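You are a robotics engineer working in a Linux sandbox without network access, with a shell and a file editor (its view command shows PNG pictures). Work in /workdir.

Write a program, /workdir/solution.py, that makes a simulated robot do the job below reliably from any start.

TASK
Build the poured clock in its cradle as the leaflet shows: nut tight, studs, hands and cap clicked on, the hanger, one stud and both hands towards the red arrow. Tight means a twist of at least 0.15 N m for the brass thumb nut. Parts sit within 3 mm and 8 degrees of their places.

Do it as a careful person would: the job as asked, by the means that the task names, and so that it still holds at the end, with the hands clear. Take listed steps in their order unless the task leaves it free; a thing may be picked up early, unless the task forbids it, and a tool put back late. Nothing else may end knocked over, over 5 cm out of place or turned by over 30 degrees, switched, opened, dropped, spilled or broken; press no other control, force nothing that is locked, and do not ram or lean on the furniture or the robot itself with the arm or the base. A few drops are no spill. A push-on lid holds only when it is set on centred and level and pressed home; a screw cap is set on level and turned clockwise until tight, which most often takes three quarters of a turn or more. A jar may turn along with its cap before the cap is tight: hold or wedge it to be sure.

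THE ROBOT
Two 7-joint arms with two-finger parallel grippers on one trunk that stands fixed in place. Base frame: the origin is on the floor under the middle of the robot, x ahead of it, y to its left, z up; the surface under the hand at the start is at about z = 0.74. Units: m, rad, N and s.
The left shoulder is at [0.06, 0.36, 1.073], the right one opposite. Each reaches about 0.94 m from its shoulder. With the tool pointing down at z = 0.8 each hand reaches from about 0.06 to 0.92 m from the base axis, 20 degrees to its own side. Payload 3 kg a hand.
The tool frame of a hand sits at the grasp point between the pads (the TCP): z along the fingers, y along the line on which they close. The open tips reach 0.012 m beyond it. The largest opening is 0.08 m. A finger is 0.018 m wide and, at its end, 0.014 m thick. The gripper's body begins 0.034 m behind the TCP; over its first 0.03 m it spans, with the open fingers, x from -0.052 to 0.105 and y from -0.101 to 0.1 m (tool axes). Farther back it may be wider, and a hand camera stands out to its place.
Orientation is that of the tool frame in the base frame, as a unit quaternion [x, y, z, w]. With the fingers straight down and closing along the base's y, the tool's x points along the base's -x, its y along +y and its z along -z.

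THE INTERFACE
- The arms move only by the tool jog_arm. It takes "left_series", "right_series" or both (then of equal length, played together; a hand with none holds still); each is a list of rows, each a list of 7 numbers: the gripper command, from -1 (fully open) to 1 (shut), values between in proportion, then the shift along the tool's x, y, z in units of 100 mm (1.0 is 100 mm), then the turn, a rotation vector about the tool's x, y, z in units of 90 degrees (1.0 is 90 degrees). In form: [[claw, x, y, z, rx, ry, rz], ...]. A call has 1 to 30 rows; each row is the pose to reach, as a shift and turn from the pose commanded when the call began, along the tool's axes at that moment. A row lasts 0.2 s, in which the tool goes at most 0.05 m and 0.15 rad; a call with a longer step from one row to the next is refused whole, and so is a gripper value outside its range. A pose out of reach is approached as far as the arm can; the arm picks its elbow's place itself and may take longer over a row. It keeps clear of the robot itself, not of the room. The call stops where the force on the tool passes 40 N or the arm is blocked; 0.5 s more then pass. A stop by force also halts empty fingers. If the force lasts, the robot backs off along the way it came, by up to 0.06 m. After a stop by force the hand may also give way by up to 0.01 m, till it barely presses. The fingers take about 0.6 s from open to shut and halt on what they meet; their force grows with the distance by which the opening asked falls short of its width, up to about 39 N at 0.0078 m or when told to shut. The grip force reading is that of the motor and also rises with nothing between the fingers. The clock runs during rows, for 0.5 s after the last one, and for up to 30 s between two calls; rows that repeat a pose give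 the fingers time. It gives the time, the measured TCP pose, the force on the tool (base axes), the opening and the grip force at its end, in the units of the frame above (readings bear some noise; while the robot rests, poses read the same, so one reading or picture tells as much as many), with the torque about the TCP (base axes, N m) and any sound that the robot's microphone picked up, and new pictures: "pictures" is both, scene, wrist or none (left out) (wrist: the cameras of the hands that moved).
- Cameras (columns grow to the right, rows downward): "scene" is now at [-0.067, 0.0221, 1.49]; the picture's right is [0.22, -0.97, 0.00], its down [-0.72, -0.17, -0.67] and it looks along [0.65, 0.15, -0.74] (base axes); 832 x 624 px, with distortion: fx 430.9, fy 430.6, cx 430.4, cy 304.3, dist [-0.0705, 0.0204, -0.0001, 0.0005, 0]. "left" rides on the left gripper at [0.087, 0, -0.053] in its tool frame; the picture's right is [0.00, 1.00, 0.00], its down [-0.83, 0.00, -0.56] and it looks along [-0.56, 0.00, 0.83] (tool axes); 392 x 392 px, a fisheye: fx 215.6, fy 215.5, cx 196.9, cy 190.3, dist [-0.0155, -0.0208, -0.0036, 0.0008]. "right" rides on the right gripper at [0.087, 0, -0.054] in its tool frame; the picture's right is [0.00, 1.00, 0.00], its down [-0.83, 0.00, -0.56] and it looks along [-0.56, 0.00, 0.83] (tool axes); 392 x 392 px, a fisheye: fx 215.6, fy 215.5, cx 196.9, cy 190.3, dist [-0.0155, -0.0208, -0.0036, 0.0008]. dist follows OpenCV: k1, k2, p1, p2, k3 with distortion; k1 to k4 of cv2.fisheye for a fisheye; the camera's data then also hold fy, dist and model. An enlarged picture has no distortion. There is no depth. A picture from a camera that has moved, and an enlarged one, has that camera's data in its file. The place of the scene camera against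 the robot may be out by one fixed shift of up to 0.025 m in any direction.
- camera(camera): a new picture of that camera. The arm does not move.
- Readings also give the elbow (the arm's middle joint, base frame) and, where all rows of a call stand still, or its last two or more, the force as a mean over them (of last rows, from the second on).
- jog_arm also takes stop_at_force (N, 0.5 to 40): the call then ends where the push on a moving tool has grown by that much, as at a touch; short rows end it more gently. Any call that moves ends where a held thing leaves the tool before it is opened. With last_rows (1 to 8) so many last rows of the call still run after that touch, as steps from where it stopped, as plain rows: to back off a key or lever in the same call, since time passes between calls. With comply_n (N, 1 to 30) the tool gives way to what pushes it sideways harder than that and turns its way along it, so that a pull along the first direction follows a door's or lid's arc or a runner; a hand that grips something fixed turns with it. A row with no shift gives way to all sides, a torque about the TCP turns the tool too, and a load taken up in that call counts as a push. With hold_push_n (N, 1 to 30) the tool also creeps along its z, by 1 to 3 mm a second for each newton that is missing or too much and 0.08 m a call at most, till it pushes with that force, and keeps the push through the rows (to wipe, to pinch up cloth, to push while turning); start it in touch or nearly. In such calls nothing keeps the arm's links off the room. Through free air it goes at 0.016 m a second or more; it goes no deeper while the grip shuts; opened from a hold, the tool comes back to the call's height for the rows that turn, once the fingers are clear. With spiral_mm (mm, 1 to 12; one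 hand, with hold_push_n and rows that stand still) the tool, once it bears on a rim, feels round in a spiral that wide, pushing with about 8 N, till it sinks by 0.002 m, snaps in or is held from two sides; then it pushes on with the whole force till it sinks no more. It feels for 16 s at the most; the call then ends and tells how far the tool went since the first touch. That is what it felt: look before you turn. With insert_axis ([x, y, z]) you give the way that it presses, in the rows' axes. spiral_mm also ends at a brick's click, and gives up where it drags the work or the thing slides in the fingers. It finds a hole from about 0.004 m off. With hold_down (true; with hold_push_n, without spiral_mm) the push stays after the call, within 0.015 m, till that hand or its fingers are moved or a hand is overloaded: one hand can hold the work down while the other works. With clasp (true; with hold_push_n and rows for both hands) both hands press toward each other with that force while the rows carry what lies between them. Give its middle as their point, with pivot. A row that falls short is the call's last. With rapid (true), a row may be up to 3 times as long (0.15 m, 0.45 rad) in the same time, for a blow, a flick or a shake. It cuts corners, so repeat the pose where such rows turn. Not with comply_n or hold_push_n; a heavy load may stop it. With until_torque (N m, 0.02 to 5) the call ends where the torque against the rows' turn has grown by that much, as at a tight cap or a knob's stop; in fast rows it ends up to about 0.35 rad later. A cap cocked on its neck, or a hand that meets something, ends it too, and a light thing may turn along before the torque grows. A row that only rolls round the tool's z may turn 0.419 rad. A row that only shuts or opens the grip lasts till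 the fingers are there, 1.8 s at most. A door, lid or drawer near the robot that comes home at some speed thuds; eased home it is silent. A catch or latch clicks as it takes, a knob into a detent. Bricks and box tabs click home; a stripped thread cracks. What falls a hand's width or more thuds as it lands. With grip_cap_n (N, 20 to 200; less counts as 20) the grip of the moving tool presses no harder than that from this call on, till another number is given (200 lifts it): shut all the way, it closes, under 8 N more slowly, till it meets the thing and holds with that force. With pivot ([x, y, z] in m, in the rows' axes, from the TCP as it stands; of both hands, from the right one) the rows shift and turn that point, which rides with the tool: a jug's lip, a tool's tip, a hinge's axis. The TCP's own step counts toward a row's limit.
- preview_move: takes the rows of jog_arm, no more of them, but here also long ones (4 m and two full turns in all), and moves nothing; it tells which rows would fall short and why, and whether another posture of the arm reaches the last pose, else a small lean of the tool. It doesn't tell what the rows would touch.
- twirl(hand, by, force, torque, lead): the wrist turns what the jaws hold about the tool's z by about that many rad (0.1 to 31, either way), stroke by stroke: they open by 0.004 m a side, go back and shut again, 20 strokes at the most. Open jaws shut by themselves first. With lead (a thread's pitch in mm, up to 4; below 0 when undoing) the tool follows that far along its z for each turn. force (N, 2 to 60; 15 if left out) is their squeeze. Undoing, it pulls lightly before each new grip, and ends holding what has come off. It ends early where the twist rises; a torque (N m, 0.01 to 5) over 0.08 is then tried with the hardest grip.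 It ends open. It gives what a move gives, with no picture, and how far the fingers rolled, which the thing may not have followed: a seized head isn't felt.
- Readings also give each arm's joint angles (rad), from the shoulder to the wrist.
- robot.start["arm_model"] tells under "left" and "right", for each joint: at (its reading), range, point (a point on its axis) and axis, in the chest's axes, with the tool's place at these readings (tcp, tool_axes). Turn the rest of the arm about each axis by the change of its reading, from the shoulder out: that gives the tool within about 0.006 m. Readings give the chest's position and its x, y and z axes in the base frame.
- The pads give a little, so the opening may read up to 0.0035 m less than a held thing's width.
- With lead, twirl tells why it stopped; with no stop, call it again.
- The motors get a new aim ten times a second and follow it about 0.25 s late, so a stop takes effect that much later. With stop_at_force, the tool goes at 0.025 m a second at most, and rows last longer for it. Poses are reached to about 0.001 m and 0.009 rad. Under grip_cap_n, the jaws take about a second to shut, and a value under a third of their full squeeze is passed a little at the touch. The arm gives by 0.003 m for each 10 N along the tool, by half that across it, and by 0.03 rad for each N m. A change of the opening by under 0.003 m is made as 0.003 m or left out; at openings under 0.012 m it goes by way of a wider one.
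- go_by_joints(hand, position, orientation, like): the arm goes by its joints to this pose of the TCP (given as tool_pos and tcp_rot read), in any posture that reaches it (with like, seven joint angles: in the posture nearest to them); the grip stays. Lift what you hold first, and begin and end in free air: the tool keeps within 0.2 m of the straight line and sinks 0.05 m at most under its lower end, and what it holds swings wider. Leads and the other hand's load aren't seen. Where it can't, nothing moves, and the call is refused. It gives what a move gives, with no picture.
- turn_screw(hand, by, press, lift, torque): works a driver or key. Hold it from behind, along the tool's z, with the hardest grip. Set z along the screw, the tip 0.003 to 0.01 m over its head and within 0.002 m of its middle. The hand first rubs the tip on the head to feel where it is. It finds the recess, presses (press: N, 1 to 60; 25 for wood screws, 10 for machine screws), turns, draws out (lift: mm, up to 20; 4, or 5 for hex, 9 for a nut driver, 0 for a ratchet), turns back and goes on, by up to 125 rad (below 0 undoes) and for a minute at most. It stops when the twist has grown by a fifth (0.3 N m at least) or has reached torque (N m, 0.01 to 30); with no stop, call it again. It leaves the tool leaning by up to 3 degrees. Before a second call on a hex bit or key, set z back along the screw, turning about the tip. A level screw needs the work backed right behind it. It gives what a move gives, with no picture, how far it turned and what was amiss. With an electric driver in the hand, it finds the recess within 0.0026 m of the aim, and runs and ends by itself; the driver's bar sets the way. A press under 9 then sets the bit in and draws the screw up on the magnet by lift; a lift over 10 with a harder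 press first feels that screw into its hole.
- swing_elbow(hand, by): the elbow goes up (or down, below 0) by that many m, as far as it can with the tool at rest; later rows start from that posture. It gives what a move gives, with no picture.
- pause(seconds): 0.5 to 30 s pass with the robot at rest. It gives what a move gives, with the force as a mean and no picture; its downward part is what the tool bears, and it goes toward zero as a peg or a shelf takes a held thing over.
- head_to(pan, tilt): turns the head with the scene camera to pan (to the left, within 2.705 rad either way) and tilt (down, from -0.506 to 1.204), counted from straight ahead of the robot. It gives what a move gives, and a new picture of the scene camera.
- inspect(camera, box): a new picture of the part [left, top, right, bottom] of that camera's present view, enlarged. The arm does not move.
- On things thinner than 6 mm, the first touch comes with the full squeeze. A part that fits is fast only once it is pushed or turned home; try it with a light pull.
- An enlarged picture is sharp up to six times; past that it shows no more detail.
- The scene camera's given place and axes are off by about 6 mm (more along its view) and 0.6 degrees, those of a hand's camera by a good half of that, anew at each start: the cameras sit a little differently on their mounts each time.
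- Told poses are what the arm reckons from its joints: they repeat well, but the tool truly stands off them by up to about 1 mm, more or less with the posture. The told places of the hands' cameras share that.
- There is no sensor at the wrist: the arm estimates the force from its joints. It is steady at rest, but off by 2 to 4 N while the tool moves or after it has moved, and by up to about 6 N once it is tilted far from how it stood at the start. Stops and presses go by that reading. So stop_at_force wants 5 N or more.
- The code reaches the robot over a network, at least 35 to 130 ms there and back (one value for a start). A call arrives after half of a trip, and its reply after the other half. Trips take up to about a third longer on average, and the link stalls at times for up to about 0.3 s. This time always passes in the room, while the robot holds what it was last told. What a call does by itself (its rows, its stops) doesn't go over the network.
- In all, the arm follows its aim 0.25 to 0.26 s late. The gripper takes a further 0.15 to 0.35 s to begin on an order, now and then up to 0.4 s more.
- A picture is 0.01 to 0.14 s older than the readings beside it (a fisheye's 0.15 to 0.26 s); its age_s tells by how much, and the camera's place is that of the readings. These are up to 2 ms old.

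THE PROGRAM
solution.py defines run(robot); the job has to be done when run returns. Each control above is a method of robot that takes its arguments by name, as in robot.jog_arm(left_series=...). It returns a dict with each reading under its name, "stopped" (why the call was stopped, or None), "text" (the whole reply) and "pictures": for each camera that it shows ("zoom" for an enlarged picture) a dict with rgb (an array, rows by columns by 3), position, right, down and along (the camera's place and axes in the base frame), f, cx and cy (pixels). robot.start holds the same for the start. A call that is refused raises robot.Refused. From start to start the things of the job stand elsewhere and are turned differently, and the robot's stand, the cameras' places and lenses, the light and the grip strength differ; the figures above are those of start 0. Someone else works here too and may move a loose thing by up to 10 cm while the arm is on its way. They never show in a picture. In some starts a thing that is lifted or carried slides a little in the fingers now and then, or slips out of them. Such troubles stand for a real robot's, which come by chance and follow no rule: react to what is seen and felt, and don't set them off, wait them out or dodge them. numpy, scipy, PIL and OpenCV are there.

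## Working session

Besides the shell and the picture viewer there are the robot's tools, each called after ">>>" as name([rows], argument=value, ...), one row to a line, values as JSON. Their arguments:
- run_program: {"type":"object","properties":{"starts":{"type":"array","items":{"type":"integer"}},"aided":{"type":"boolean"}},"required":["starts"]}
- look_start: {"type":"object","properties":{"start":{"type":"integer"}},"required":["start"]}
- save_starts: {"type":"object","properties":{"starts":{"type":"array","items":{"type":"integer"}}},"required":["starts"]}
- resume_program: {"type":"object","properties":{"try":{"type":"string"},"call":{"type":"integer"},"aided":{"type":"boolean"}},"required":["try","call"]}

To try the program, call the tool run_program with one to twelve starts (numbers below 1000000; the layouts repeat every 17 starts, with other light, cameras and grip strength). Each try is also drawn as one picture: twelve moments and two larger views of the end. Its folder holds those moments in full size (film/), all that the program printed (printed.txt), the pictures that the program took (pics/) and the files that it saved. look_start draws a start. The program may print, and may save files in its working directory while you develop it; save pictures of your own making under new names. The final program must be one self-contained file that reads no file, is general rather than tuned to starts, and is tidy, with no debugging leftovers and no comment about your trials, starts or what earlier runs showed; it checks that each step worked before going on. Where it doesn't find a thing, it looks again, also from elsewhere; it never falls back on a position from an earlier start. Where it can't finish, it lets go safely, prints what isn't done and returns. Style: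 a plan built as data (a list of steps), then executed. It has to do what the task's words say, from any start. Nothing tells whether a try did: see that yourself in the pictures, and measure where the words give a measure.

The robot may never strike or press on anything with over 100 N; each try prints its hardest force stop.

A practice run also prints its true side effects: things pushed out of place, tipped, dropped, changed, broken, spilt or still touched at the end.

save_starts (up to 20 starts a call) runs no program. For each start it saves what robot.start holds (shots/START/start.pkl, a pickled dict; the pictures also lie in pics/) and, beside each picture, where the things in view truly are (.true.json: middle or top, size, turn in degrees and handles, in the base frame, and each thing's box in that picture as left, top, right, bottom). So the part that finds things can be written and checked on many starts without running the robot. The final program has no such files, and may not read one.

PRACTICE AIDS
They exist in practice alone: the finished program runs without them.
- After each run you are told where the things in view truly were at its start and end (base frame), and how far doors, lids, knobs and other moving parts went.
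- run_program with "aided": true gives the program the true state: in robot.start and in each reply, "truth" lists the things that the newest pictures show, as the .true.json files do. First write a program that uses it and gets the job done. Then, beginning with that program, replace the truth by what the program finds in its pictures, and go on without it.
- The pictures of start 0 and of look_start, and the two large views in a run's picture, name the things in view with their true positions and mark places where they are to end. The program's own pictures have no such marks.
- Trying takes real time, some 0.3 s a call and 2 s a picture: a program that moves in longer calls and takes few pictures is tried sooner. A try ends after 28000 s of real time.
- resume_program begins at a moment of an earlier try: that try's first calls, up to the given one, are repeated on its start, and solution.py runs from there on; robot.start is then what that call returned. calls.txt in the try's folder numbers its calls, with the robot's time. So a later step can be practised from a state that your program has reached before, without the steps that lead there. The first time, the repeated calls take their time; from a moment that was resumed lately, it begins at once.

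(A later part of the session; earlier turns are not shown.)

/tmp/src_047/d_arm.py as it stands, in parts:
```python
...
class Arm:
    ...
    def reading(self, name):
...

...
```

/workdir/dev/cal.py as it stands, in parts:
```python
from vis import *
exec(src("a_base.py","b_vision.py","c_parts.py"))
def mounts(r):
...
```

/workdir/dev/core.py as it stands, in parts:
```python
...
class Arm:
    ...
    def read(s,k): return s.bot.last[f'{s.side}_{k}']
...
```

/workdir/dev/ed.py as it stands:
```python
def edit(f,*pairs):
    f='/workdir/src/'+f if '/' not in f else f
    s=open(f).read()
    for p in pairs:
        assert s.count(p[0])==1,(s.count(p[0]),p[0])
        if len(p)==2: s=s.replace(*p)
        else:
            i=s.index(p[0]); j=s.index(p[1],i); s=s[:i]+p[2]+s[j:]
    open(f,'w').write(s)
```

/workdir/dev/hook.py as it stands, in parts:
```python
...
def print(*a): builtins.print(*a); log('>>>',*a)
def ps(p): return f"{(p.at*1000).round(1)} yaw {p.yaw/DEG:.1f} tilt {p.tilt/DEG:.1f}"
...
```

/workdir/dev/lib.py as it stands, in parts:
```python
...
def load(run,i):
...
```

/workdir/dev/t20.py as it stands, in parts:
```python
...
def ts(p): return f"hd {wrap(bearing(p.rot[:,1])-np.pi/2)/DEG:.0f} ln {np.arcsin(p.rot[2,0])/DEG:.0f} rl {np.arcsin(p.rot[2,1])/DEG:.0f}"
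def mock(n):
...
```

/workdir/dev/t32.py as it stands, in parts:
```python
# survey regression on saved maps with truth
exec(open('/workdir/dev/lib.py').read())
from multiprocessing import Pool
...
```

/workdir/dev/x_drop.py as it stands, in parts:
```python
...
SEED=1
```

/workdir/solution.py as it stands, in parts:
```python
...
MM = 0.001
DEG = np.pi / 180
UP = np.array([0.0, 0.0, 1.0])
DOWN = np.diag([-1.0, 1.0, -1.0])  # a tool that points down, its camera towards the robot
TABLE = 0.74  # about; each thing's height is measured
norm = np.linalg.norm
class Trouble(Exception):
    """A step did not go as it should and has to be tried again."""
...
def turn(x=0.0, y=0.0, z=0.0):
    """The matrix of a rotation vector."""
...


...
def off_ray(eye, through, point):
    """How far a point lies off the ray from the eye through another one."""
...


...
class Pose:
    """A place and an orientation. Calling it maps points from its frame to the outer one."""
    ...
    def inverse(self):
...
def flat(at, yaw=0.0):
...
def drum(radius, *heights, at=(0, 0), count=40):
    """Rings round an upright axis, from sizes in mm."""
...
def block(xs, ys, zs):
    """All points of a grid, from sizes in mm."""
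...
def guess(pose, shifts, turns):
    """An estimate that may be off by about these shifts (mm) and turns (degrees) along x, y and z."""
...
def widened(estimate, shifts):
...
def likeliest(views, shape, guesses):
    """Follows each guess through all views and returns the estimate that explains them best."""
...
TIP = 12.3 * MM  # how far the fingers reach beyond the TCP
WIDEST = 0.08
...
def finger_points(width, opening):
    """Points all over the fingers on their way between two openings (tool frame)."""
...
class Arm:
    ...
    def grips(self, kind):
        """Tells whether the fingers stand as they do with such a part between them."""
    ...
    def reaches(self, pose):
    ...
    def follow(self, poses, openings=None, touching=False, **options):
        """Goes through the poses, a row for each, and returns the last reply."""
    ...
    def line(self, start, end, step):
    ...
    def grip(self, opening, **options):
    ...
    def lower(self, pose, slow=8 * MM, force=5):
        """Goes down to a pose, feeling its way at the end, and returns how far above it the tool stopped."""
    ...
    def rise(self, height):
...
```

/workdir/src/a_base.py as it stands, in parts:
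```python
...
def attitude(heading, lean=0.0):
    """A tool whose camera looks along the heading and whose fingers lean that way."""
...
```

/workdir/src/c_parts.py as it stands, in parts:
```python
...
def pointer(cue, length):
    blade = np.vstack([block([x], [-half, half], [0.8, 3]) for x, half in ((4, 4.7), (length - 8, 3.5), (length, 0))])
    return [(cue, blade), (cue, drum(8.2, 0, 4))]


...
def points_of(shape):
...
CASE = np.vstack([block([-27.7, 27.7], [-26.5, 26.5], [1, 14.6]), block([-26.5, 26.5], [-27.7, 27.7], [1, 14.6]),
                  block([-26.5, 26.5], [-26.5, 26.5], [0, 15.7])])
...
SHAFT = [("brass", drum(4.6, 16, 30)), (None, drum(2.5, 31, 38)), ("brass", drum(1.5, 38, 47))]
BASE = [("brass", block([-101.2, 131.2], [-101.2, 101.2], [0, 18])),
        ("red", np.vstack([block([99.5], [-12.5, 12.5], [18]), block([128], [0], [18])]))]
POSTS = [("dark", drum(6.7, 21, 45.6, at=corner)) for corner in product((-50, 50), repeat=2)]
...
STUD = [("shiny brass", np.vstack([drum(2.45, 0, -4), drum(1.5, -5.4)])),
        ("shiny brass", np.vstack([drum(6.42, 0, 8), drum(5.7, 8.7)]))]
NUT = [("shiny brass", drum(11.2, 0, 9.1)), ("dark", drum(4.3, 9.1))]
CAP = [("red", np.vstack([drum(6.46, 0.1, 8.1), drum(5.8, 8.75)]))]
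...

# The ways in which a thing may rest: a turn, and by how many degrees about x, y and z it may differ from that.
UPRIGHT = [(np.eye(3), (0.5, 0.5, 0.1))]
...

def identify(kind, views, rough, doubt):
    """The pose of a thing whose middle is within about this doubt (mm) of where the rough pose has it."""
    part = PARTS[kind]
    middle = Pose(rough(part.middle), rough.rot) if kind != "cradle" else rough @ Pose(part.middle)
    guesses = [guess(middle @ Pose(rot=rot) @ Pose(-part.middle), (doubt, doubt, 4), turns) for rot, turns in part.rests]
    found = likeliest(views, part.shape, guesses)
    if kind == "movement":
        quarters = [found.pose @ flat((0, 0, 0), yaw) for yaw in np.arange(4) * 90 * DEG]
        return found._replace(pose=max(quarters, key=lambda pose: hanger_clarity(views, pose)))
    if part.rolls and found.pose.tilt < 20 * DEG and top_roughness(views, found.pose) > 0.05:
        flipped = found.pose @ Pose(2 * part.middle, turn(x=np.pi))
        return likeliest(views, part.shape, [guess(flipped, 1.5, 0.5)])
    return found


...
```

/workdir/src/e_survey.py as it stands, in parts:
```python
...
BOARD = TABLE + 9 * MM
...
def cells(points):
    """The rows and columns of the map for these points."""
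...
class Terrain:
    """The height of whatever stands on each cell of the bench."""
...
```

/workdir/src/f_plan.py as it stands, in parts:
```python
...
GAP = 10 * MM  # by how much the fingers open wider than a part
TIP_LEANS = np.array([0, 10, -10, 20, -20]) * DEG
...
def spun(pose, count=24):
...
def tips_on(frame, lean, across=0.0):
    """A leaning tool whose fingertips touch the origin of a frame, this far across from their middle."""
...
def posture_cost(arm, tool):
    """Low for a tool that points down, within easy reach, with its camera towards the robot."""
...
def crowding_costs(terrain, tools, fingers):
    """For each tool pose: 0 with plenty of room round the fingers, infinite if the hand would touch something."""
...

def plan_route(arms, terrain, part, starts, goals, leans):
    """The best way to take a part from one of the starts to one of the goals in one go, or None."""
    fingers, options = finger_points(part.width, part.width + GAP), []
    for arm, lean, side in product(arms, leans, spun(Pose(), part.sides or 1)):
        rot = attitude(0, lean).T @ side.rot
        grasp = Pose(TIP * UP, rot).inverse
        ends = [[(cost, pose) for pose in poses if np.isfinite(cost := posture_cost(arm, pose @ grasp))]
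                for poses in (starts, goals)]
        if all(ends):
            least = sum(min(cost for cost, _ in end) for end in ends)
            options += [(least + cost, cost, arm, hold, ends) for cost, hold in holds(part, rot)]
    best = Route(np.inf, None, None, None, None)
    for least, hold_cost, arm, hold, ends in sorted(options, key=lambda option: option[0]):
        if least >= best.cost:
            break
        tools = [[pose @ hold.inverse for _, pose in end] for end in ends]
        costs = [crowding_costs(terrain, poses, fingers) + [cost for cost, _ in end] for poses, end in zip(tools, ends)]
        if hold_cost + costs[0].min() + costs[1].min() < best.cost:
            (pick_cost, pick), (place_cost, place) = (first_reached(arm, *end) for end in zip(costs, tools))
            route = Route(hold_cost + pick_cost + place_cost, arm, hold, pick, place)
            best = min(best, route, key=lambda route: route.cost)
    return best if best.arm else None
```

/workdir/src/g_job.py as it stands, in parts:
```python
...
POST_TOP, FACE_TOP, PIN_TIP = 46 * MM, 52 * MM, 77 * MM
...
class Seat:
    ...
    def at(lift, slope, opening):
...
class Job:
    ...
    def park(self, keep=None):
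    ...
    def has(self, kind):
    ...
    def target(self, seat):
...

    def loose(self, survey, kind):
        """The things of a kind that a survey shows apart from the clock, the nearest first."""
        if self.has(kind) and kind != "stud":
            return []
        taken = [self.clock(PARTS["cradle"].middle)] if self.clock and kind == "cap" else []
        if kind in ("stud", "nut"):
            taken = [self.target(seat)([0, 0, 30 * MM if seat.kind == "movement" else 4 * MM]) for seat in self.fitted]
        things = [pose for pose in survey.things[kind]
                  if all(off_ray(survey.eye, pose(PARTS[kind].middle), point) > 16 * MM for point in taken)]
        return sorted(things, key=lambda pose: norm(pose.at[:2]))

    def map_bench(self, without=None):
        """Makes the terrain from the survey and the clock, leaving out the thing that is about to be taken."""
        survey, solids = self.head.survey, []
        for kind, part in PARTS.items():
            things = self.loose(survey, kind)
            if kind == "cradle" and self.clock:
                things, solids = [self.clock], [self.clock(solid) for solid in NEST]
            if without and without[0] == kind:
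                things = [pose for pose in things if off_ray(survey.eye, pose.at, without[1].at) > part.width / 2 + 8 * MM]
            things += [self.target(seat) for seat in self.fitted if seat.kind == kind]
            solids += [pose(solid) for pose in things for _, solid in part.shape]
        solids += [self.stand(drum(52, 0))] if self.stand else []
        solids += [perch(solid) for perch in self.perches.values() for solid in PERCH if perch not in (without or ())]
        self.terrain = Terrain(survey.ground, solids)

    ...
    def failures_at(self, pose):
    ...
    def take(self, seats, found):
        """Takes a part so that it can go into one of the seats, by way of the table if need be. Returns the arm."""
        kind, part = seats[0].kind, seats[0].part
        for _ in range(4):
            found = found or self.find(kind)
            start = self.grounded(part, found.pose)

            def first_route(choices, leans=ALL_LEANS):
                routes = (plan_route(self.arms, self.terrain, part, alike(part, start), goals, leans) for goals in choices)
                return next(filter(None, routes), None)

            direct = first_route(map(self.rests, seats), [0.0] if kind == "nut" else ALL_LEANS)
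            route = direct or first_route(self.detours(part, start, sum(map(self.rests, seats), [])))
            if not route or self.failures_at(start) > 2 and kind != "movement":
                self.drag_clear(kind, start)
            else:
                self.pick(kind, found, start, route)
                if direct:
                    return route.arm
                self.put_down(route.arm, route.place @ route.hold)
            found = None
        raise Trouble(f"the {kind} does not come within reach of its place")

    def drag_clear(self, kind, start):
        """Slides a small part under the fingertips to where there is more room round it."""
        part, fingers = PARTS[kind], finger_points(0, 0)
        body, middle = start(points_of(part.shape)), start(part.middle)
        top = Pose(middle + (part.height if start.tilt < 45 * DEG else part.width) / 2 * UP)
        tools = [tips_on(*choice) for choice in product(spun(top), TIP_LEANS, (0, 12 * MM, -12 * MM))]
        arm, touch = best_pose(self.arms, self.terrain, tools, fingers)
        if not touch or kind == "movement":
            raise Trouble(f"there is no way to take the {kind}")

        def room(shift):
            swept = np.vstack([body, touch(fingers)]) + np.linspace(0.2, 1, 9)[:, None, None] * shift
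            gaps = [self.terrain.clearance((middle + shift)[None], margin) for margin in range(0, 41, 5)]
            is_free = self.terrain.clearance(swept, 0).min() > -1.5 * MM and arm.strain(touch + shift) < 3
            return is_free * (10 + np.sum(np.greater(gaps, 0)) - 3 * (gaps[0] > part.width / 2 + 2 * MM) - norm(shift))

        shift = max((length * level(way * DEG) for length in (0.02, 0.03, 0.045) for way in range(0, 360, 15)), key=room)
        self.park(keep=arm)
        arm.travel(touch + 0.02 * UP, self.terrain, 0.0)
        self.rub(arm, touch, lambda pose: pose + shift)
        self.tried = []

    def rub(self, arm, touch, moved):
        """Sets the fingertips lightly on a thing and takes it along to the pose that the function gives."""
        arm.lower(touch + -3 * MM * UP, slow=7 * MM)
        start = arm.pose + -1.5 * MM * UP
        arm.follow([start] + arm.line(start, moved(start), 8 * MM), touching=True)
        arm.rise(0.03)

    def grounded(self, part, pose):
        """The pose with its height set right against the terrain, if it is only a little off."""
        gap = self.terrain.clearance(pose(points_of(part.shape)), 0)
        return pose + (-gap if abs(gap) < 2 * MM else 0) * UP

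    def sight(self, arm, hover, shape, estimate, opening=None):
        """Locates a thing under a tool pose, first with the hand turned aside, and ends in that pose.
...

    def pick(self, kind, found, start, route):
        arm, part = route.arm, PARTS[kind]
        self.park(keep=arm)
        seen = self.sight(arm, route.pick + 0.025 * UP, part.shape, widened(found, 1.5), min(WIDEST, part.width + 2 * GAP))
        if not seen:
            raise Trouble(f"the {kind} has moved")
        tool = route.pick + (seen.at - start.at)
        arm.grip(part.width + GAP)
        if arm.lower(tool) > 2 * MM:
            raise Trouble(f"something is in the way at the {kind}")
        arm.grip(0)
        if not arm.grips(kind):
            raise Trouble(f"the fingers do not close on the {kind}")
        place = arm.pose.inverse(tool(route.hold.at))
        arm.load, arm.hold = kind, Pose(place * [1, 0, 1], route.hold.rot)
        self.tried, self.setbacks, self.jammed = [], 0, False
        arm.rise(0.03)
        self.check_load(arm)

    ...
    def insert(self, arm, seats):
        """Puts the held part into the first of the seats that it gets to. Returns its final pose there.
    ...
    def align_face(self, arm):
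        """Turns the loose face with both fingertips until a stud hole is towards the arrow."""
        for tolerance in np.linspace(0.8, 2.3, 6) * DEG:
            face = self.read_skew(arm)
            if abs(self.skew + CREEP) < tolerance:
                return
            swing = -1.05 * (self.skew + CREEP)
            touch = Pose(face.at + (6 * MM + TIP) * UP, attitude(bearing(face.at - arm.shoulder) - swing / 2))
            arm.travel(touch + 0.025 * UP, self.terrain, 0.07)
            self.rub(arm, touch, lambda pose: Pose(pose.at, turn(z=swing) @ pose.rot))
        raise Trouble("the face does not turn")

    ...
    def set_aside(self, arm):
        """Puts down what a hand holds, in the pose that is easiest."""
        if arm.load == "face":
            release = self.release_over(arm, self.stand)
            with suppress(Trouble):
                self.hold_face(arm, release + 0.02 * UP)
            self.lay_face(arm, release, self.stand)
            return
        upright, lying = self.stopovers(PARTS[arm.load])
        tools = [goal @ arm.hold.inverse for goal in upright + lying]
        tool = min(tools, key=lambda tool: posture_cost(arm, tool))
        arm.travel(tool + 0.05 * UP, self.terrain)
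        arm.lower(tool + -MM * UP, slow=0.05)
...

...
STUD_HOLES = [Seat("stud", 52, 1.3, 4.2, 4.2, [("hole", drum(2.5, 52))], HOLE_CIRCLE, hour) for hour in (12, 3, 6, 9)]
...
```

```bash
cd /workdir; cat > /tmp/e1.py <<'EOF'
import sys; sys.path.insert(0,'/workdir/dev')
from ed import edit
edit('c_parts.py',
('''    blade = np.vstack([block([x], [-half, half], [0.8, 3]) for x, half in ((4, 4.7), (length - 8, 3.5), (length, 0))])
    return [(cue, blade), (cue, drum(8.2, 0, 4))]
''','''    sections = [*np.linspace((4, 4.7), (length - 8, 3.5), 12), (length, 0)]
    return [(cue, np.vstack([block([x], [-half, half], [0.8, 3]) for x, half in sections])), (cue, drum(8.2, 0, 4))]
'''),
('# The ways in which a thing may rest','def identify(',
'''
def tipped(tilt, ways=(0,), yaws=(0,)):
    """Turns by a tilt towards each of the ways, of a thing with each of the yaws (all in degrees)."""
    return [Pose(rot=turn(z=way * DEG) @ turn(y=tilt * DEG) @ turn(z=yaw * DEG)) for way, yaw in product(ways, yaws)]


def tumbled(length):
    """How a dropped clock hand may lie: propped up or on edge, and with its ends mistaken from afar."""
    lies = [Pose(rot=turn(y=pitch * DEG) @ turn(x=roll * DEG))
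            for pitch, roll in ((0, 0), (-20, 0), (20, 0), (38, 0), (0, 35), (0, -35), (6, 65), (6, -65), (6, 90))]
    return [([end @ lie for end in (Pose(), flat(((length - 16) * MM, 0, 0), np.pi)) for lie in lies], (10, 6, 6))]


# The ways in which a thing may rest: turns about its middle, and by how many degrees it may differ from them.
UPRIGHT = [(tipped(0), (0.5, 0.5, 0.1))]
LYING, ON_PIN_AND_RIM = ([(tipped(tilt, range(0, 360, 30)), (0.5, 0.5, 10))] for tilt in (90, 48))
LEANING = [(tipped(26, range(0, 360, 60)), (6, 6, 0.1))]
SQUARE = [(tipped(0, range(0, 90, 15)), 6)]
PROPPED = [(tipped(26, range(0, 360, 45), range(0, 90, 30)), 9)]
POINTING = [(tipped(0), (2, 2, 5)), (tipped(20), 5)]


class Part:
    """A kind of thing. The fingers take it by a body of this width and height, keeping off its lowest part.

    It stands a foot above the ground, and can be taken alike from so many sides (0: it is round).
    It is looked for in its odd rests only if none of the usual ones fits well.
    """

    def __init__(self, shape, rests, width, height, foot=0.0, sides=0, keep_off=-np.inf, middle=None, odd_rests=()):
        self.shape, self.rests, self.odd_rests, self.sides = shape, rests, odd_rests, sides
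        self.rolls = any(pose.tilt > 80 * DEG for poses, _ in rests for pose in poses)
        self.width, self.height, self.foot, self.keep_off = MM * np.array([width, height, foot, keep_off])
        self.middle = MM * np.array(middle or (0, 0, height / 2))
        self.size = norm(points_of(shape), axis=1).max()


PARTS = {
    "cradle": Part(BASE + POSTS, [(tipped(0), (0.1, 0.1, 3))], 200, 18, sides=1, middle=(109, 0, 18)),
    "movement": Part([("dark", CASE)] + SHAFT, SQUARE, 56, 16, sides=4, keep_off=3.5, odd_rests=PROPPED),
    "face": Part([("blue", drum(85, 0, 6, count=90))], [(tipped(0), (1.5, 1.5, 0.1))], 170, 6),
    "nut": Part(NUT, UPRIGHT + LEANING, 22.5, 9, keep_off=2),
    "stud": Part(STUD, UPRIGHT + LYING + ON_PIN_AND_RIM, 13, 8.7, foot=5.4),
    "yellow hand": Part(pointer("yellow", 44), POINTING, 16, 4, foot=8, sides=2, keep_off=-1, odd_rests=tumbled(44)),
    "white hand": Part(pointer("white", 62.3), POINTING, 16, 4, foot=8, sides=2, keep_off=-1, odd_rests=tumbled(62)),
    "cap": Part(CAP, UPRIGHT + LYING, 13, 8.75),
}


'''),
('''    guesses = [guess(middle @ Pose(rot=rot) @ Pose(-part.middle), (doubt, doubt, 4), turns) for rot, turns in part.rests]
    found = likeliest(views, part.shape, guesses)
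''','''
    def fitted(rests):
        return likeliest(views, part.shape, [guess(middle @ pose @ Pose(-part.middle), (doubt, doubt, 4), turns)
                                             for poses, turns in rests for pose in poses])

    found = fitted(part.rests)
    if found.support < 0.75 and part.odd_rests:
        found = max(found, fitted(part.odd_rests), key=lambda estimate: estimate.support)
'''))
edit('f_plan.py',
('''def plan_route(''','''def pinches(body):
    """Tool poses that pinch these points anywhere from above, each with its cost and the width that it spans."""
    for frame in spun(Pose(body.mean(0))):
        x, y, z = frame.inverse(body).T
        for offset in np.arange(x.min() + 2 * MM, x.max() - MM, 3 * MM):
            near = abs(x - offset) < 9 * MM
            width = np.ptp(y[near])
            foot = frame @ Pose([offset, y[near].min() + width / 2, z[near].min() + 0.7 * MM])
            for lean in TIP_LEANS if width < WIDEST - GAP else ():
                yield (offset / (20 * MM)) ** 2 + (width / (20 * MM)) ** 2, tips_on(foot, lean), width


def plan_pinch(arms, terrain, body, jitter):
    """An arm, a tool pose and an opening to take a thing anyhow. The jitter varies the choice between tries."""
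    options = []
    for cost, tool, width in pinches(body):
        opening = width + 0.8 * GAP
        cost += crowding_costs(terrain, [tool], finger_points(width, opening))[0] + jitter * np.random.random()
        options += [(cost + posture_cost(arm, tool), arm, tool, opening) for arm in arms if np.isfinite(cost)]
    for _, arm, tool, opening in sorted(options, key=lambda option: option[0]):
        if arm.reaches(tool):
            return arm, tool, opening
    raise Trouble("there is no room for the fingers")


def plan_route('''))
edit('g_job.py',
('''    def loose(self, survey, kind):''','''    def map_bench(''','''    def loose(self, survey, kind):
        """The things of a kind that a survey shows apart from the clock: strays on the face first, then the nearest."""
        if sum(seat.kind == kind for seat in self.fitted) == (len(STUD_HOLES) if kind == "stud" else 1):
            return []
        things = survey.things[kind] + (survey.things["nut"] if kind == "stud" and self.has("nut") else [])
        taken = [self.clock(PARTS["cradle"].middle)] if self.clock and kind == "cap" else []
        if kind in ("stud", "nut"):
            taken = [self.target(seat)([0, 0, 30 * MM if seat.kind == "movement" else 4 * MM]) for seat in self.fitted]
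        things = [pose for pose in things
                  if all(off_ray(survey.eye, pose(PARTS[kind].middle), point) > 16 * MM for point in taken)]
        return sorted(things, key=lambda pose: (pose.at[2] < TABLE + POST_TOP, norm(pose.at[:2])))

'''),
("> part.width / 2 + 8 * MM]","> part.size + 4 * MM]"),
("self.drag_clear(kind, start)","self.shift_clear(kind, found, start)"),
("if not route or self.failures_at(start) > 2 and kind != \"movement\":","if not route or self.failures_at(start) > 2:"),
('''    def drag_clear(''','''    def grounded(''','''    def shift_clear(self, kind, found, start):
        """Pinches an awkwardly lying part wherever the fingers fit, and lays it down where there is room."""
        body = start(points_of(PARTS[kind].shape))
        arm, tool, opening = plan_pinch(self.arms, self.terrain, body, self.failures_at(start) - 1)
        self.close_on(arm, kind, found, start, tool, opening)
        arm.load, arm.hold = kind, tool.inverse @ start
        arm.rise(0.03)
        self.set_aside(arm)

'''),
('''    def pick(self, kind, found, start, route):''','''        if not arm.grips(kind):''','''    def close_on(self, arm, kind, found, start, tool, opening):
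        """Shuts the fingers on a part in a tool pose that is set right from close by. Returns that pose."""
        self.park(keep=arm)
        seen = self.sight(arm, tool + 0.025 * UP, PARTS[kind].shape, widened(found, 1.5), min(WIDEST, opening + GAP))
        if not seen:
            raise Trouble(f"the {kind} has moved")
        tool += seen.at - start.at
        arm.grip(opening)
        if arm.lower(tool) > 2 * MM:
            raise Trouble(f"something is in the way at the {kind}")
        arm.grip(0)
        return tool

    def pick(self, kind, found, start, route):
        arm = route.arm
        tool = self.close_on(arm, kind, found, start, route.pick, PARTS[kind].width + GAP)
'''),
('''            self.rub(arm, touch, lambda pose: Pose(pose.at, turn(z=swing) @ pose.rot))
''','''            arm.lower(touch + -3 * MM * UP, slow=7 * MM)
            start = arm.pose + -1.5 * MM * UP
            arm.follow([start] + arm.line(start, Pose(start.at, turn(z=swing) @ start.rot), 8 * MM), touching=True)
            arm.rise(0.03)
'''),
('''        """Puts down what a hand holds, in the pose that is easiest."""
''','''        """Puts down what a hand holds, in the rest that is easiest, or else askew so that it drops flat."""
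'''),
('''        tools = [goal @ arm.hold.inverse for goal in upright + lying]
''','''        tools = [goal @ arm.hold.inverse for goal in upright + lying]
        tools += [goal @ Pose(TIP * UP, DOWN @ turn(x=30 * DEG)) for goal in upright]
'''),
)
EOF
python3 /tmp/e1.py; dev/mk final; python3 -m pyflakes solution.py 2>/dev/null | head; grep -n "identify\|\.rests" dev/*.py | cut -c1-120 | head
```

```text
dev/t17.py:12:        f=identify(kind,V,rough,20 if kind=='cradle' else 7)
dev/t18.py:13:        V=[p for p in P if p['tag']=='nut']; T=tr('nut',V[0]['thing']); f=identify('nut',[p['view'] for p 
dev/t18.py:15:        f=identify('cradle',[P[7]['view'],P[8]['view']],tr('cradle',P[7]['thing']),5); ims.append(draw(P[7
dev/t27.py:10:        m=re.match(r'\s+obs(\d+) (calibrate|identify|locate_nut)\S* s([\d.]+)',l)
dev/t28.py:12:        m=re.match(r'\s+obs(\d+) (calibrate|identify|read_skew)\S* s([\d.]+) \[\s*\S+\s+\S+\s+(\S+)\s*\]',
dev/t29.py:16:    e=identify('yellow hand',views,rough,7); print(i,ps(e.pose),e.support)
dev/t31.py:7:        m=re.search(r'identify<measure s([\d.]+) \[(.*?)\] yaw (\S+) tilt (\S+)',l)
```

```bash
cd /workdir; cat > /tmp/e1.py <<'EOF'
import sys; sys.path.insert(0,'/workdir/dev')
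from ed import edit
edit('f_plan.py',
('''def pinches(body):''','''def plan_pinch(''','''def pinches(body):
    """Tool poses that pinch these points anywhere from above, each with its cost and the width that it spans."""
    for frame in spun(Pose(body.mean(0))):
        x, y, z = frame.inverse(body).T
        for offset in np.arange(x.min() + 2 * MM, x.max() - MM, 3 * MM):
            near = abs(x - offset) < 9 * MM
            width, height = np.ptp(y[near]), np.ptp(z[near])
            for lean, rise in product(TIP_LEANS, (0, 0.2, 0.4)) if width < WIDEST - GAP else ():
                foot = frame @ Pose([offset, y[near].min() + width / 2, z[near].min() + rise * height + 0.7 * MM])
                yield (offset ** 2 + width ** 2) / (20 * MM) ** 2 + 5 * rise, tips_on(foot, lean), width


'''))
edit('g_job.py',
('''        arm, tool, opening = plan_pinch(self.arms, self.terrain, body, self.failures_at(start) - 1)
        self.close_on(arm, kind, found, start, tool, opening)
        arm.load, arm.hold = kind, tool.inverse @ start
''','''        arm, tool, opening = plan_pinch(self.arms, self.terrain, body, max(0, self.failures_at(start) - 1))
        self.close_on(arm, kind, found, start, tool, opening)
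        if arm.reading("grip_width") < 0.4 * MM:
            raise Trouble(f"the fingers have missed the {kind}")
        arm.load, arm.hold, self.tried = kind, tool.inverse @ start, []
'''))
EOF
python3 /tmp/e1.py; cat dev/t31.py | cut -c1-250; grep -n "identify<measure" runs/050_start1{19,21,23,28,29,31}/log.txt | grep "yellow\|white" | awk '{$3=""; print}' | sed 's/runs.//; s/log.txt:[0-9]*://' | cut -c1-170 | awk 'NR%4==0' | head -40
```

```text
import sys,glob,re,numpy as np
num=lambda s:np.array([float(x) for x in re.findall(r'-?\d+\.?\d*',s)])
for d in sorted(glob.glob('/workdir/runs/'+sys.argv[1]+'*')):
    L=open(d+'/log.txt').read().split('\n'); step=0; last=None; pend=None
    for i,l in enumerate(L):
        if l.startswith('=== step'): step=int(l.split()[2])
        m=re.search(r'identify<measure s([\d.]+) \[(.*?)\] yaw (\S+) tilt (\S+)',l)
        if m:
            last=num(m[2]),float(m[3]),float(m[4])
            if pend: print(pend[0],'got',(last[0]-pend[1][0])[:2].round().astype(int),'dyaw %.0f'%(last[1]-pend[1][1])); pend=None
        if step>3 and re.match(r'\d+ \d+s rub',l) and last:
            a=re.search(r'\[(.*?)\] hd (\S+) ln (\S+) rl \S+ F\[(.*?)\]',L[i-1]); b=re.search(r'\[(.*?)\] hd (\S+) ln (\S+) rl \S+ F\[(.*?)\]',l)
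            p=num(a[1]); h=np.radians(float(a[2])); off=p-last[0]; across=off[:2]@[-np.sin(h),np.cos(h)]
            pend=(f"{d[-3:]} {l.split()[0]:>4} ln{a[3]:>3} ac{across:4.0f} z{last[0][2]:.0f} t{last[2]:.0f} touch{off[2]:5.1f} end{num(b[1])[2]-last[0][2]:5.1f} F{num(b[4])[2]:.0f} ask{(num(b[1])-p)[:2].round().astype(int)}",last)
050_start119/ obs49  s0.88 [ 650.2 -114.5 755.2] yaw 0.0 tilt 0.1 d[ 3.6 -0.1 0.8] || stud[650, -114, 756]y-28t0 white[649, -145, 759]y0t0
050_start119/ obs114  s0.85 [623.1 -71.5 751.1] yaw -8.7 tilt 0.6 d[ 7.4 -1.5 -5.9] || yellow[640, -73, 751]y-8t0 white[662, -134, 751]y-1t0
050_start119/ obs124  s0.93 [637.6 -36.8 749.8] yaw -32.3 tilt 0.3 d[-2.5 1.2 1.8] || yellow[653, -46, 751]y-32t0 white[662, -134, 751]y-1t0
050_start119/ obs141  s0.87 [ 651.7 -123.2 750.5] yaw -1.9 tilt 0.7 d[ 4.4 -1. -6.5] || white[679, -123, 751]y-2t0 cap[696, -203, 753]y-41t0
050_start119/ obs149  s0.87 [ 663.7 -120.4 750.7] yaw -2.3 tilt 0.5 d[ 4.6 -1.2 -6.3] || white[690, -120, 751]y-2t0 cap[696, -203, 753]y-41t0
050_start119/ obs161  s0.87 [ 679. -120.1 751. ] yaw -2.3 tilt 0.4 d[ 4.1 -1.8 -6. ] || white[705, -120, 751]y-2t0 cap[696, -203, 753]y-41t0
050_start119/ obs173  s0.34 [759.9 94.4 747.3] yaw 69.9 tilt 1.0 d[-9. 30.5 -0.7] || white[727, 83, 794]y69t0 stud[782, 144, 794]y-74t0
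050_start119/ obs185  s0.89 [716.9 15.8 740.7] yaw -0.0 tilt 0.0 d[-0.9 -0.3 0.7] || cap[718, 16, 744]y-45t0 white[727, 83, 794]y69t0
050_start119/ obs247  s0.86 [690.4 125.2 801.7] yaw 0.0 tilt 179.9 d[-0. -0. -0.5] || cap[691, 126, 796]y132t180 yellow[695, 157, 805]y172t0
050_start121/ obs48  s0.84 [ 749.7 -191. 756. ] yaw -64.9 tilt 89.6 d[2.6 2.4 1.6] || stud[751, -192, 756]y118t90 yellow[675, -188, 759]y4t0
050_start121/ obs72  s0.82 [ 643.1 -107.9 746.8] yaw 17.9 tilt 90.0 d[ 6.9 -2. 1.4] || stud[642, -107, 747]y172t90 yellow[675, -188, 759]y4t0
050_start121/ obs96  s0.82 [684.1 -79.5 741.1] yaw 10.5 tilt 0.7 d[ 5.1 -1.6 -6.9] || yellow[702, -75, 742]y11t0 stud[689, 6, 794]y-78t0
050_start121/ obs115  s0.89 [ 671.2 -223.4 750.3] yaw 9.5 tilt 0.5 d[ 3.3 -2.4 -6.7] || white[698, -218, 751]y10t0 stud[690, 6, 794]y-78t0
050_start121/ obs123  s0.89 [ 679.2 -220.2 750.4] yaw 8.5 tilt 0.8 d[ 2.5 -0.1 -6.6] || white[707, -217, 751]y8t0 stud[690, 6, 794]y-78t0
050_start121/ obs131  s0.89 [ 713.5 -217.3 749.9] yaw 8.7 tilt 1.2 d[ 3.3 -2.2 -7.1] || white[741, -213, 751]y9t0 stud[690, 6, 794]y-78t0
050_start123/ obs26  s0.88 [585.4 -73.3 739.9] yaw -0.0 tilt 0.1 d[ 0.5 0.2 -0.1] || nut[585, -73, 744]y127t0 yellow[640, -185, 759]y0t0
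050_start123/ obs98  s0.79 [675.2 -80.7 740.8] yaw -46.3 tilt 0.5 d[ 5.2 4.2 -7.2] || yellow[687, -94, 742]y-45t0 cap[686, -169, 753]y4t0
050_start123/ obs106  s0.83 [675.1 -80.7 740.2] yaw -46.4 tilt 0.4 d[ 5.1 4.2 -7.8] || yellow[687, -94, 742]y-45t0 cap[686, -169, 753]y4t0
050_start123/ obs116  s0.85 [ 705. -104.6 740.1] yaw -45.3 tilt 0.9 d[ 4. 3.2 -7.9] || yellow[718, -117, 742]y-45t0 cap[686, -169, 753]y4t0
050_start128/ obs22  s0.83 [ 526.4 -251.1 749.1] yaw -0.0 tilt 0.0 d[-3.2 2.5 9.1] || nut[527, -252, 753]y87t0 yellow[627, -297, 759]y-3t0
050_start128/ obs86  s0.89 [ 737.2 -369.2 754.7] yaw -0.0 tilt 0.1 d[1.9 0.7 0.3] || stud[738, -370, 756]y-98t0 white[633, -357, 759]y-3t0
050_start128/ obs104  s0.91 [ 666.1 -188.1 741. ] yaw -20.6 tilt 1.3 d[ 5.1 -1.4 -7. ] || yellow[684, -194, 742]y160t178 cradle[697, -55, 763]y167t0
050_start128/ obs112  s0.83 [ 637.6 -193.7 741.2] yaw -18.4 tilt 0.1 d[ 5.5 -1. -6.8] || yellow[655, -201, 742]y162t178 cradle[697, -55, 763]y167t0
050_start128/ obs124  s0.94 [ 604.8 -355. 757.9] yaw -3.4 tilt 0.6 d[-4.9 1.9 0.9] || white[633, -357, 759]y-3t0 cap[745, -337, 753]y20t0
050_start128/ obs134  s0.91 [ 628.6 -324.7 750. ] yaw 7.3 tilt 0.7 d[ 3.1 -3.3 -7. ] || white[657, -321, 751]y8t0 yellow[644, -201, 742]y161t178
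050_start128/ obs142  s0.87 [ 638.6 -323.8 750. ] yaw 7.8 tilt 0.6 d[ 4.2 -2.4 -7. ] || white[665, -321, 751]y8t0 cap[745, -337, 753]y20t0
050_start128/ obs150  s0.86 [ 641.3 -324.4 750.7] yaw 7.6 tilt 1.0 d[ 4. -3. -6.3] || white[669, -322, 751]y8t0 cap[745, -337, 753]y20t0
050_start128/ obs158  s0.91 [ 646.7 -325.2 749.9] yaw 7.6 tilt 0.7 d[ 3.4 -3.8 -7.1] || white[675, -321, 751]y8t0 yellow[644, -201, 742]y161t178
050_start128/ obs166  s0.86 [ 659.5 -325.2 750.5] yaw 7.8 tilt 0.6 d[ 4.4 -2.9 -6.5] || white[686, -323, 751]y8t0 cap[745, -337, 753]y20t0
050_start128/ obs174  s0.85 [ 676.3 -319.2 750.7] yaw 7.8 tilt 1.3 d[ 4.4 -2.8 -6.3] || white[704, -316, 751]y8t0 cap[745, -337, 753]y20t0
050_start129/ obs26  s0.42 [ 551.9 -115. 751. ] yaw 0.0 tilt 0.0 d[ 1.7 -2.7 2. ] || yellow[640, -85, 759]y0t0 nut[575, -209, 753]y8t0
050_start129/ obs63  s0.89 [699.8 -62. 754.9] yaw -0.0 tilt 0.0 d[ 2.1 -2.7 0.5] || stud[700, -62, 756]y26t0 yellow[640, -85, 759]y0t0
050_start129/ obs97  s0.94 [621.8 -85.1 757.5] yaw 0.3 tilt 0.4 d[-2.6 -0.2 0.5] || yellow[640, -85, 759]y0t0 white[649, -145, 759]y0t0
050_start129/ obs129  s0.85 [419.7 0.7 741.9] yaw 44.3 tilt 0.6 d[ 3.3 -1.3 -6.1] || white[439, 19, 742]y45t0 yellow[644, -14, 746]y136t90
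050_start129/ obs193  s0.93 [420.3 -0.1 740.5] yaw 0.0 tilt 0.1 d[ 1.2 -0.2 0.5] || cap[420, 0, 744]y65t0 yellow[644, -14, 746]y136t90
050_start131/ obs48  s0.89 [ 789. -146.8 746.6] yaw -133.0 tilt 90.1 d[ 1.9 -3.9 1.2] || stud[791, -146, 747]y48t90 yellow[690, -235, 759]y0t0
050_start131/ obs99  s0.93 [ 671.5 -234.3 756.7] yaw 0.0 tilt 0.6 d[-1.3 0.6 -0.3] || yellow[690, -235, 759]y0t0 white[699, -295, 759]y0t0
050_start131/ obs121  s0.91 [ 685.2 -255.5 749.8] yaw 12.2 tilt 0.4 d[ 4.6 -2.8 -7.2] || white[713, -250, 751]y12t0 cap[796, -214, 753]y27t0
050_start131/ obs129  s0.88 [ 710.7 -261.6 750.2] yaw 13.4 tilt 0.7 d[ 5.4 -2. -6.8] || white[738, -256, 751]y13t0 cradle[728, 0, 763]y0t0
050_start131/ obs139  s0.81 [731. -69.8 793.4] yaw 63.3 tilt 0.4 d[ 8.3 -2.1 -6.6] || stud[712, -70, 794]y48t0 white[744, -46, 794]y63t0
```

```bash
cd /workdir; cat > dev/t34.py <<'EOF'
__name__='x'
exec(open('/workdir/dev/t20.py').read())
j,T=mock(0)
H=j.terrain.heights.copy()
r,c=cells(np.array([[0.5,-0.3,0],[0.7,-0.5,0]])); H[r[0]:r[1],c[1]:c[0]]=BOARD
ter=Terrain(H)
cases=[('yellow hand',flat((0.6,-0.291,TABLE),0)),('white hand',flat((0.6,-0.285,TABLE),0.3)),('white hand',flat((0.6,-0.4,BOARD),0.3)),
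('yellow hand',Pose((0.6,-0.2,TABLE+8.2*MM),turn(y=7*DEG)@turn(x=90*DEG))),
('stud',Pose((0.6,-0.293,TABLE+6.5*MM),turn(y=90*DEG))),('stud',Pose((0.6,-0.4,BOARD+5.4*MM))),('stud',Pose((0.6,-0.4,BOARD))),('cap',Pose((0.6,-0.293,TABLE))),('nut',Pose((0.6,-0.288,TABLE))),('movement',Pose((0.45,-0.1,TABLE)))]
for k,p in cases:
    t=time.time()
    try:
        arm,tool,op=plan_pinch(j.arms,ter,p(points_of(PARTS[k].shape)),0)
        print(k,arm.side,((tool([0,0,TIP])-p.at)*1000).round(1),ts(tool),round(op*1000,1),f'{time.time()-t:.1f}s')
    except Trouble as e: print(k,e,time.time()-t)
# identify regression on dropped hands
for run,i,k in [('050_start129',129,'white hand'),('050_start128',104,'yellow hand')]:
    views,shape,gs=load(run,i); t=time.time(); e=identify(k,views,gs[0].pose,7); print(ps(e.pose),e.support,time.time()-t)
    P=PARTS[k]; t=time.time(); rough=gs[0].pose@flat((P.size-16*MM,0,0),np.pi); e=identify(k,views,rough,7); print(ps(e.pose),e.support,time.time()-t)
EOF
python3 dev/t34.py
```

```text
yellow hand right [ 4.3 15.7  2.1] hd -75 ln 10 rl 0 40.7 1.2s
white hand right [34.8 14.3  2.9] hd 45 ln -10 rl 0 23.7 1.7s
white hand right [17.   5.2  1.5] hd 15 ln 0 rl 0 17.2 2.1s
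yellow hand right [14.8 -2.  -6.2] hd 0 ln 0 rl 0 12.0 1.5s
stud right [ 1.7 12.5 -4.3] hd 90 ln -10 rl 0 22.1 0.5s
stud right [-1.4  0.  -4.7] hd 0 ln 0 rl 0 20.8 0.6s
stud right [-1.4  0.   0.9] hd 0 ln 0 rl 0 20.8 0.5s
cap right [ 0.  12.4  2.2] hd 90 ln -10 rl 0 20.9 0.4s
nut right [0.  5.8 0.7] hd 90 ln 0 rl 0 30.4 0.7sTraceback (most recent call last):
  File "/workdir/dev/t34.py", line 13, in <module>
    arm,tool,op=plan_pinch(j.arms,ter,p(points_of(PARTS[k].shape)),0)
                ~~~~~~~~~~^^^^^^^^^^^^^^^^^^^^^^^^^^^^^^^^^^^^^^^^^^^
  File "<string>", line 970, in plan_pinch
  File "<string>", line 961, in pinches
    return _methods._ptp(a, axis=axis, out=out, **kwargs)
           ~~~~~~~~~~~~~^^^^^^^^^^^^^^^^^^^^^^^^^^^^^^^^^
    umr_maximum(a, axis, None, out, keepdims),
    ~~~~~~~~~~~^^^^^^^^^^^^^^^^^^^^^^^^^^^^^^
ValueError: zero-size array to reduction operation maximum which has no identity
```

```bash
cd /workdir; cat > /tmp/e1.py <<'EOF'
import sys; sys.path.insert(0,'/workdir/dev')
from ed import edit
edit('f_plan.py',
('''def pinches(body):''','''def plan_pinch(''','''def pinches(body):
    """Tool poses that pinch a small body anywhere from above, each with its cost and the width that it spans."""
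    for frame in spun(Pose(body.mean(0))):
        x, y, z = frame.inverse(body).T
        for offset in np.arange(x.min() + 2 * MM, x.max() - MM, 2 * MM):
            core, near, wide = (abs(x - offset) < reach * MM for reach in (5, 9, 11))
            width, taper = np.ptp(y[near]), np.ptp(y[wide]) - np.ptp(y[core])
            bottom = max(z.min(), z[core].min() - 2 * MM)
            for lean, lift in product(TIP_LEANS, (0, 2 * MM, 5.5 * MM)):
                rise, rot = lift + 9 * MM * abs(np.sin(lean)), frame.rot @ attitude(0, lean)
                missed = rise / (z[core].max() - bottom)
                if missed < 0.55 and width < WIDEST - GAP:
                    tips = frame([offset, y[near].min() + width / 2, bottom + rise + 0.7 * MM])
                    cost = (offset / 0.02) ** 2 + (width / 0.04) ** 2 + taper / (2 * MM) + 4 * missed
                    yield cost, Pose(tips - TIP * rot[:, 2], rot), width


'''))
edit('g_job.py',
('''            if not route or self.failures_at(start) > 2:
                self.shift_clear(kind, found, start)
            else:
''','''            if kind != "movement" and (not route or self.failures_at(start) > 2):
                self.shift_clear(kind, found, start)
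            elif route:
'''),
('''        self.close_on(arm, kind, found, start, tool, opening)
        if arm.reading''','''        self.close_on(arm, kind, found, start, tool + -0.7 * MM * UP, opening)
        if arm.reading'''))
EOF
python3 /tmp/e1.py; sed -i "s/,('movement',Pose((0.45,-0.1,TABLE)))//" dev/t34.py; python3 dev/t34.py
```

```text
yellow hand right [17.9  1.8  0.7] hd 90 ln 0 rl 0 60.2 0.5s
white hand right [34.3 10.4  0.7] hd 15 ln 0 rl 0 16.5 0.7s
white hand right [3.8 0.  0.7] hd 0 ln 0 rl 0 24.4 0.9s
yellow hand right [ 7.8 -2.  -7.5] hd 0 ln 0 rl 0 12.0 1.9s
stud right [ 1.7  3.6 -5.7] hd 90 ln 0 rl 0 22.1 0.5s
stud right [-0.4  0.  -4.7] hd 0 ln 0 rl 0 20.8 0.7s
stud right [-0.4  0.   0.8] hd 0 ln 0 rl 0 20.8 0.5s
cap right [0.  3.5 0.8] hd 90 ln 0 rl 0 20.9 0.3s
nut right [0.  2.8 0.7] hd 90 ln 0 rl 0 30.4 0.6s
[419.7   0.7 741.9] yaw 44.3 tilt 0.5 0.8455350458256666 0.06482934951782227
[419.5   0.7 742. ] yaw 44.3 tilt 2.4 0.8568606401536223 0.9406864643096924
[ 666.1 -188.1  741. ] yaw -20.6 tilt 1.3 0.9092249605735718 0.0485384464263916
[ 666.1 -188.2  741.1] yaw -20.4 tilt 1.8 0.9110072231913734 0.6325552463531494
```

```bash
cd /workdir; cat > /tmp/e1.py <<'EOF'
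import sys; sys.path.insert(0,'/workdir/dev')
from ed import edit
edit('g_job.py',
('''            elif route:
''','''            elif not route:
                raise Trouble(f"there is no way to take the {kind}")
            else:
'''))
EOF
python3 /tmp/e1.py; sed -i 's/rub(<drag_clear| \[lr\])/grip<close_on<shift|rise<shift_clear/; s/DRAG/SHIFT/g' dev/drops; sed -i "s/^SEED=.*/SEED=2/; s/^DROPS=.*/DROPS={3:1,4:1,5:1,6:1,8:2,9:2,10:2}/" dev/x_drop.py; EXTRA=dev/x_drop.py dev/mk 10 9
```

```text
(no output)
```

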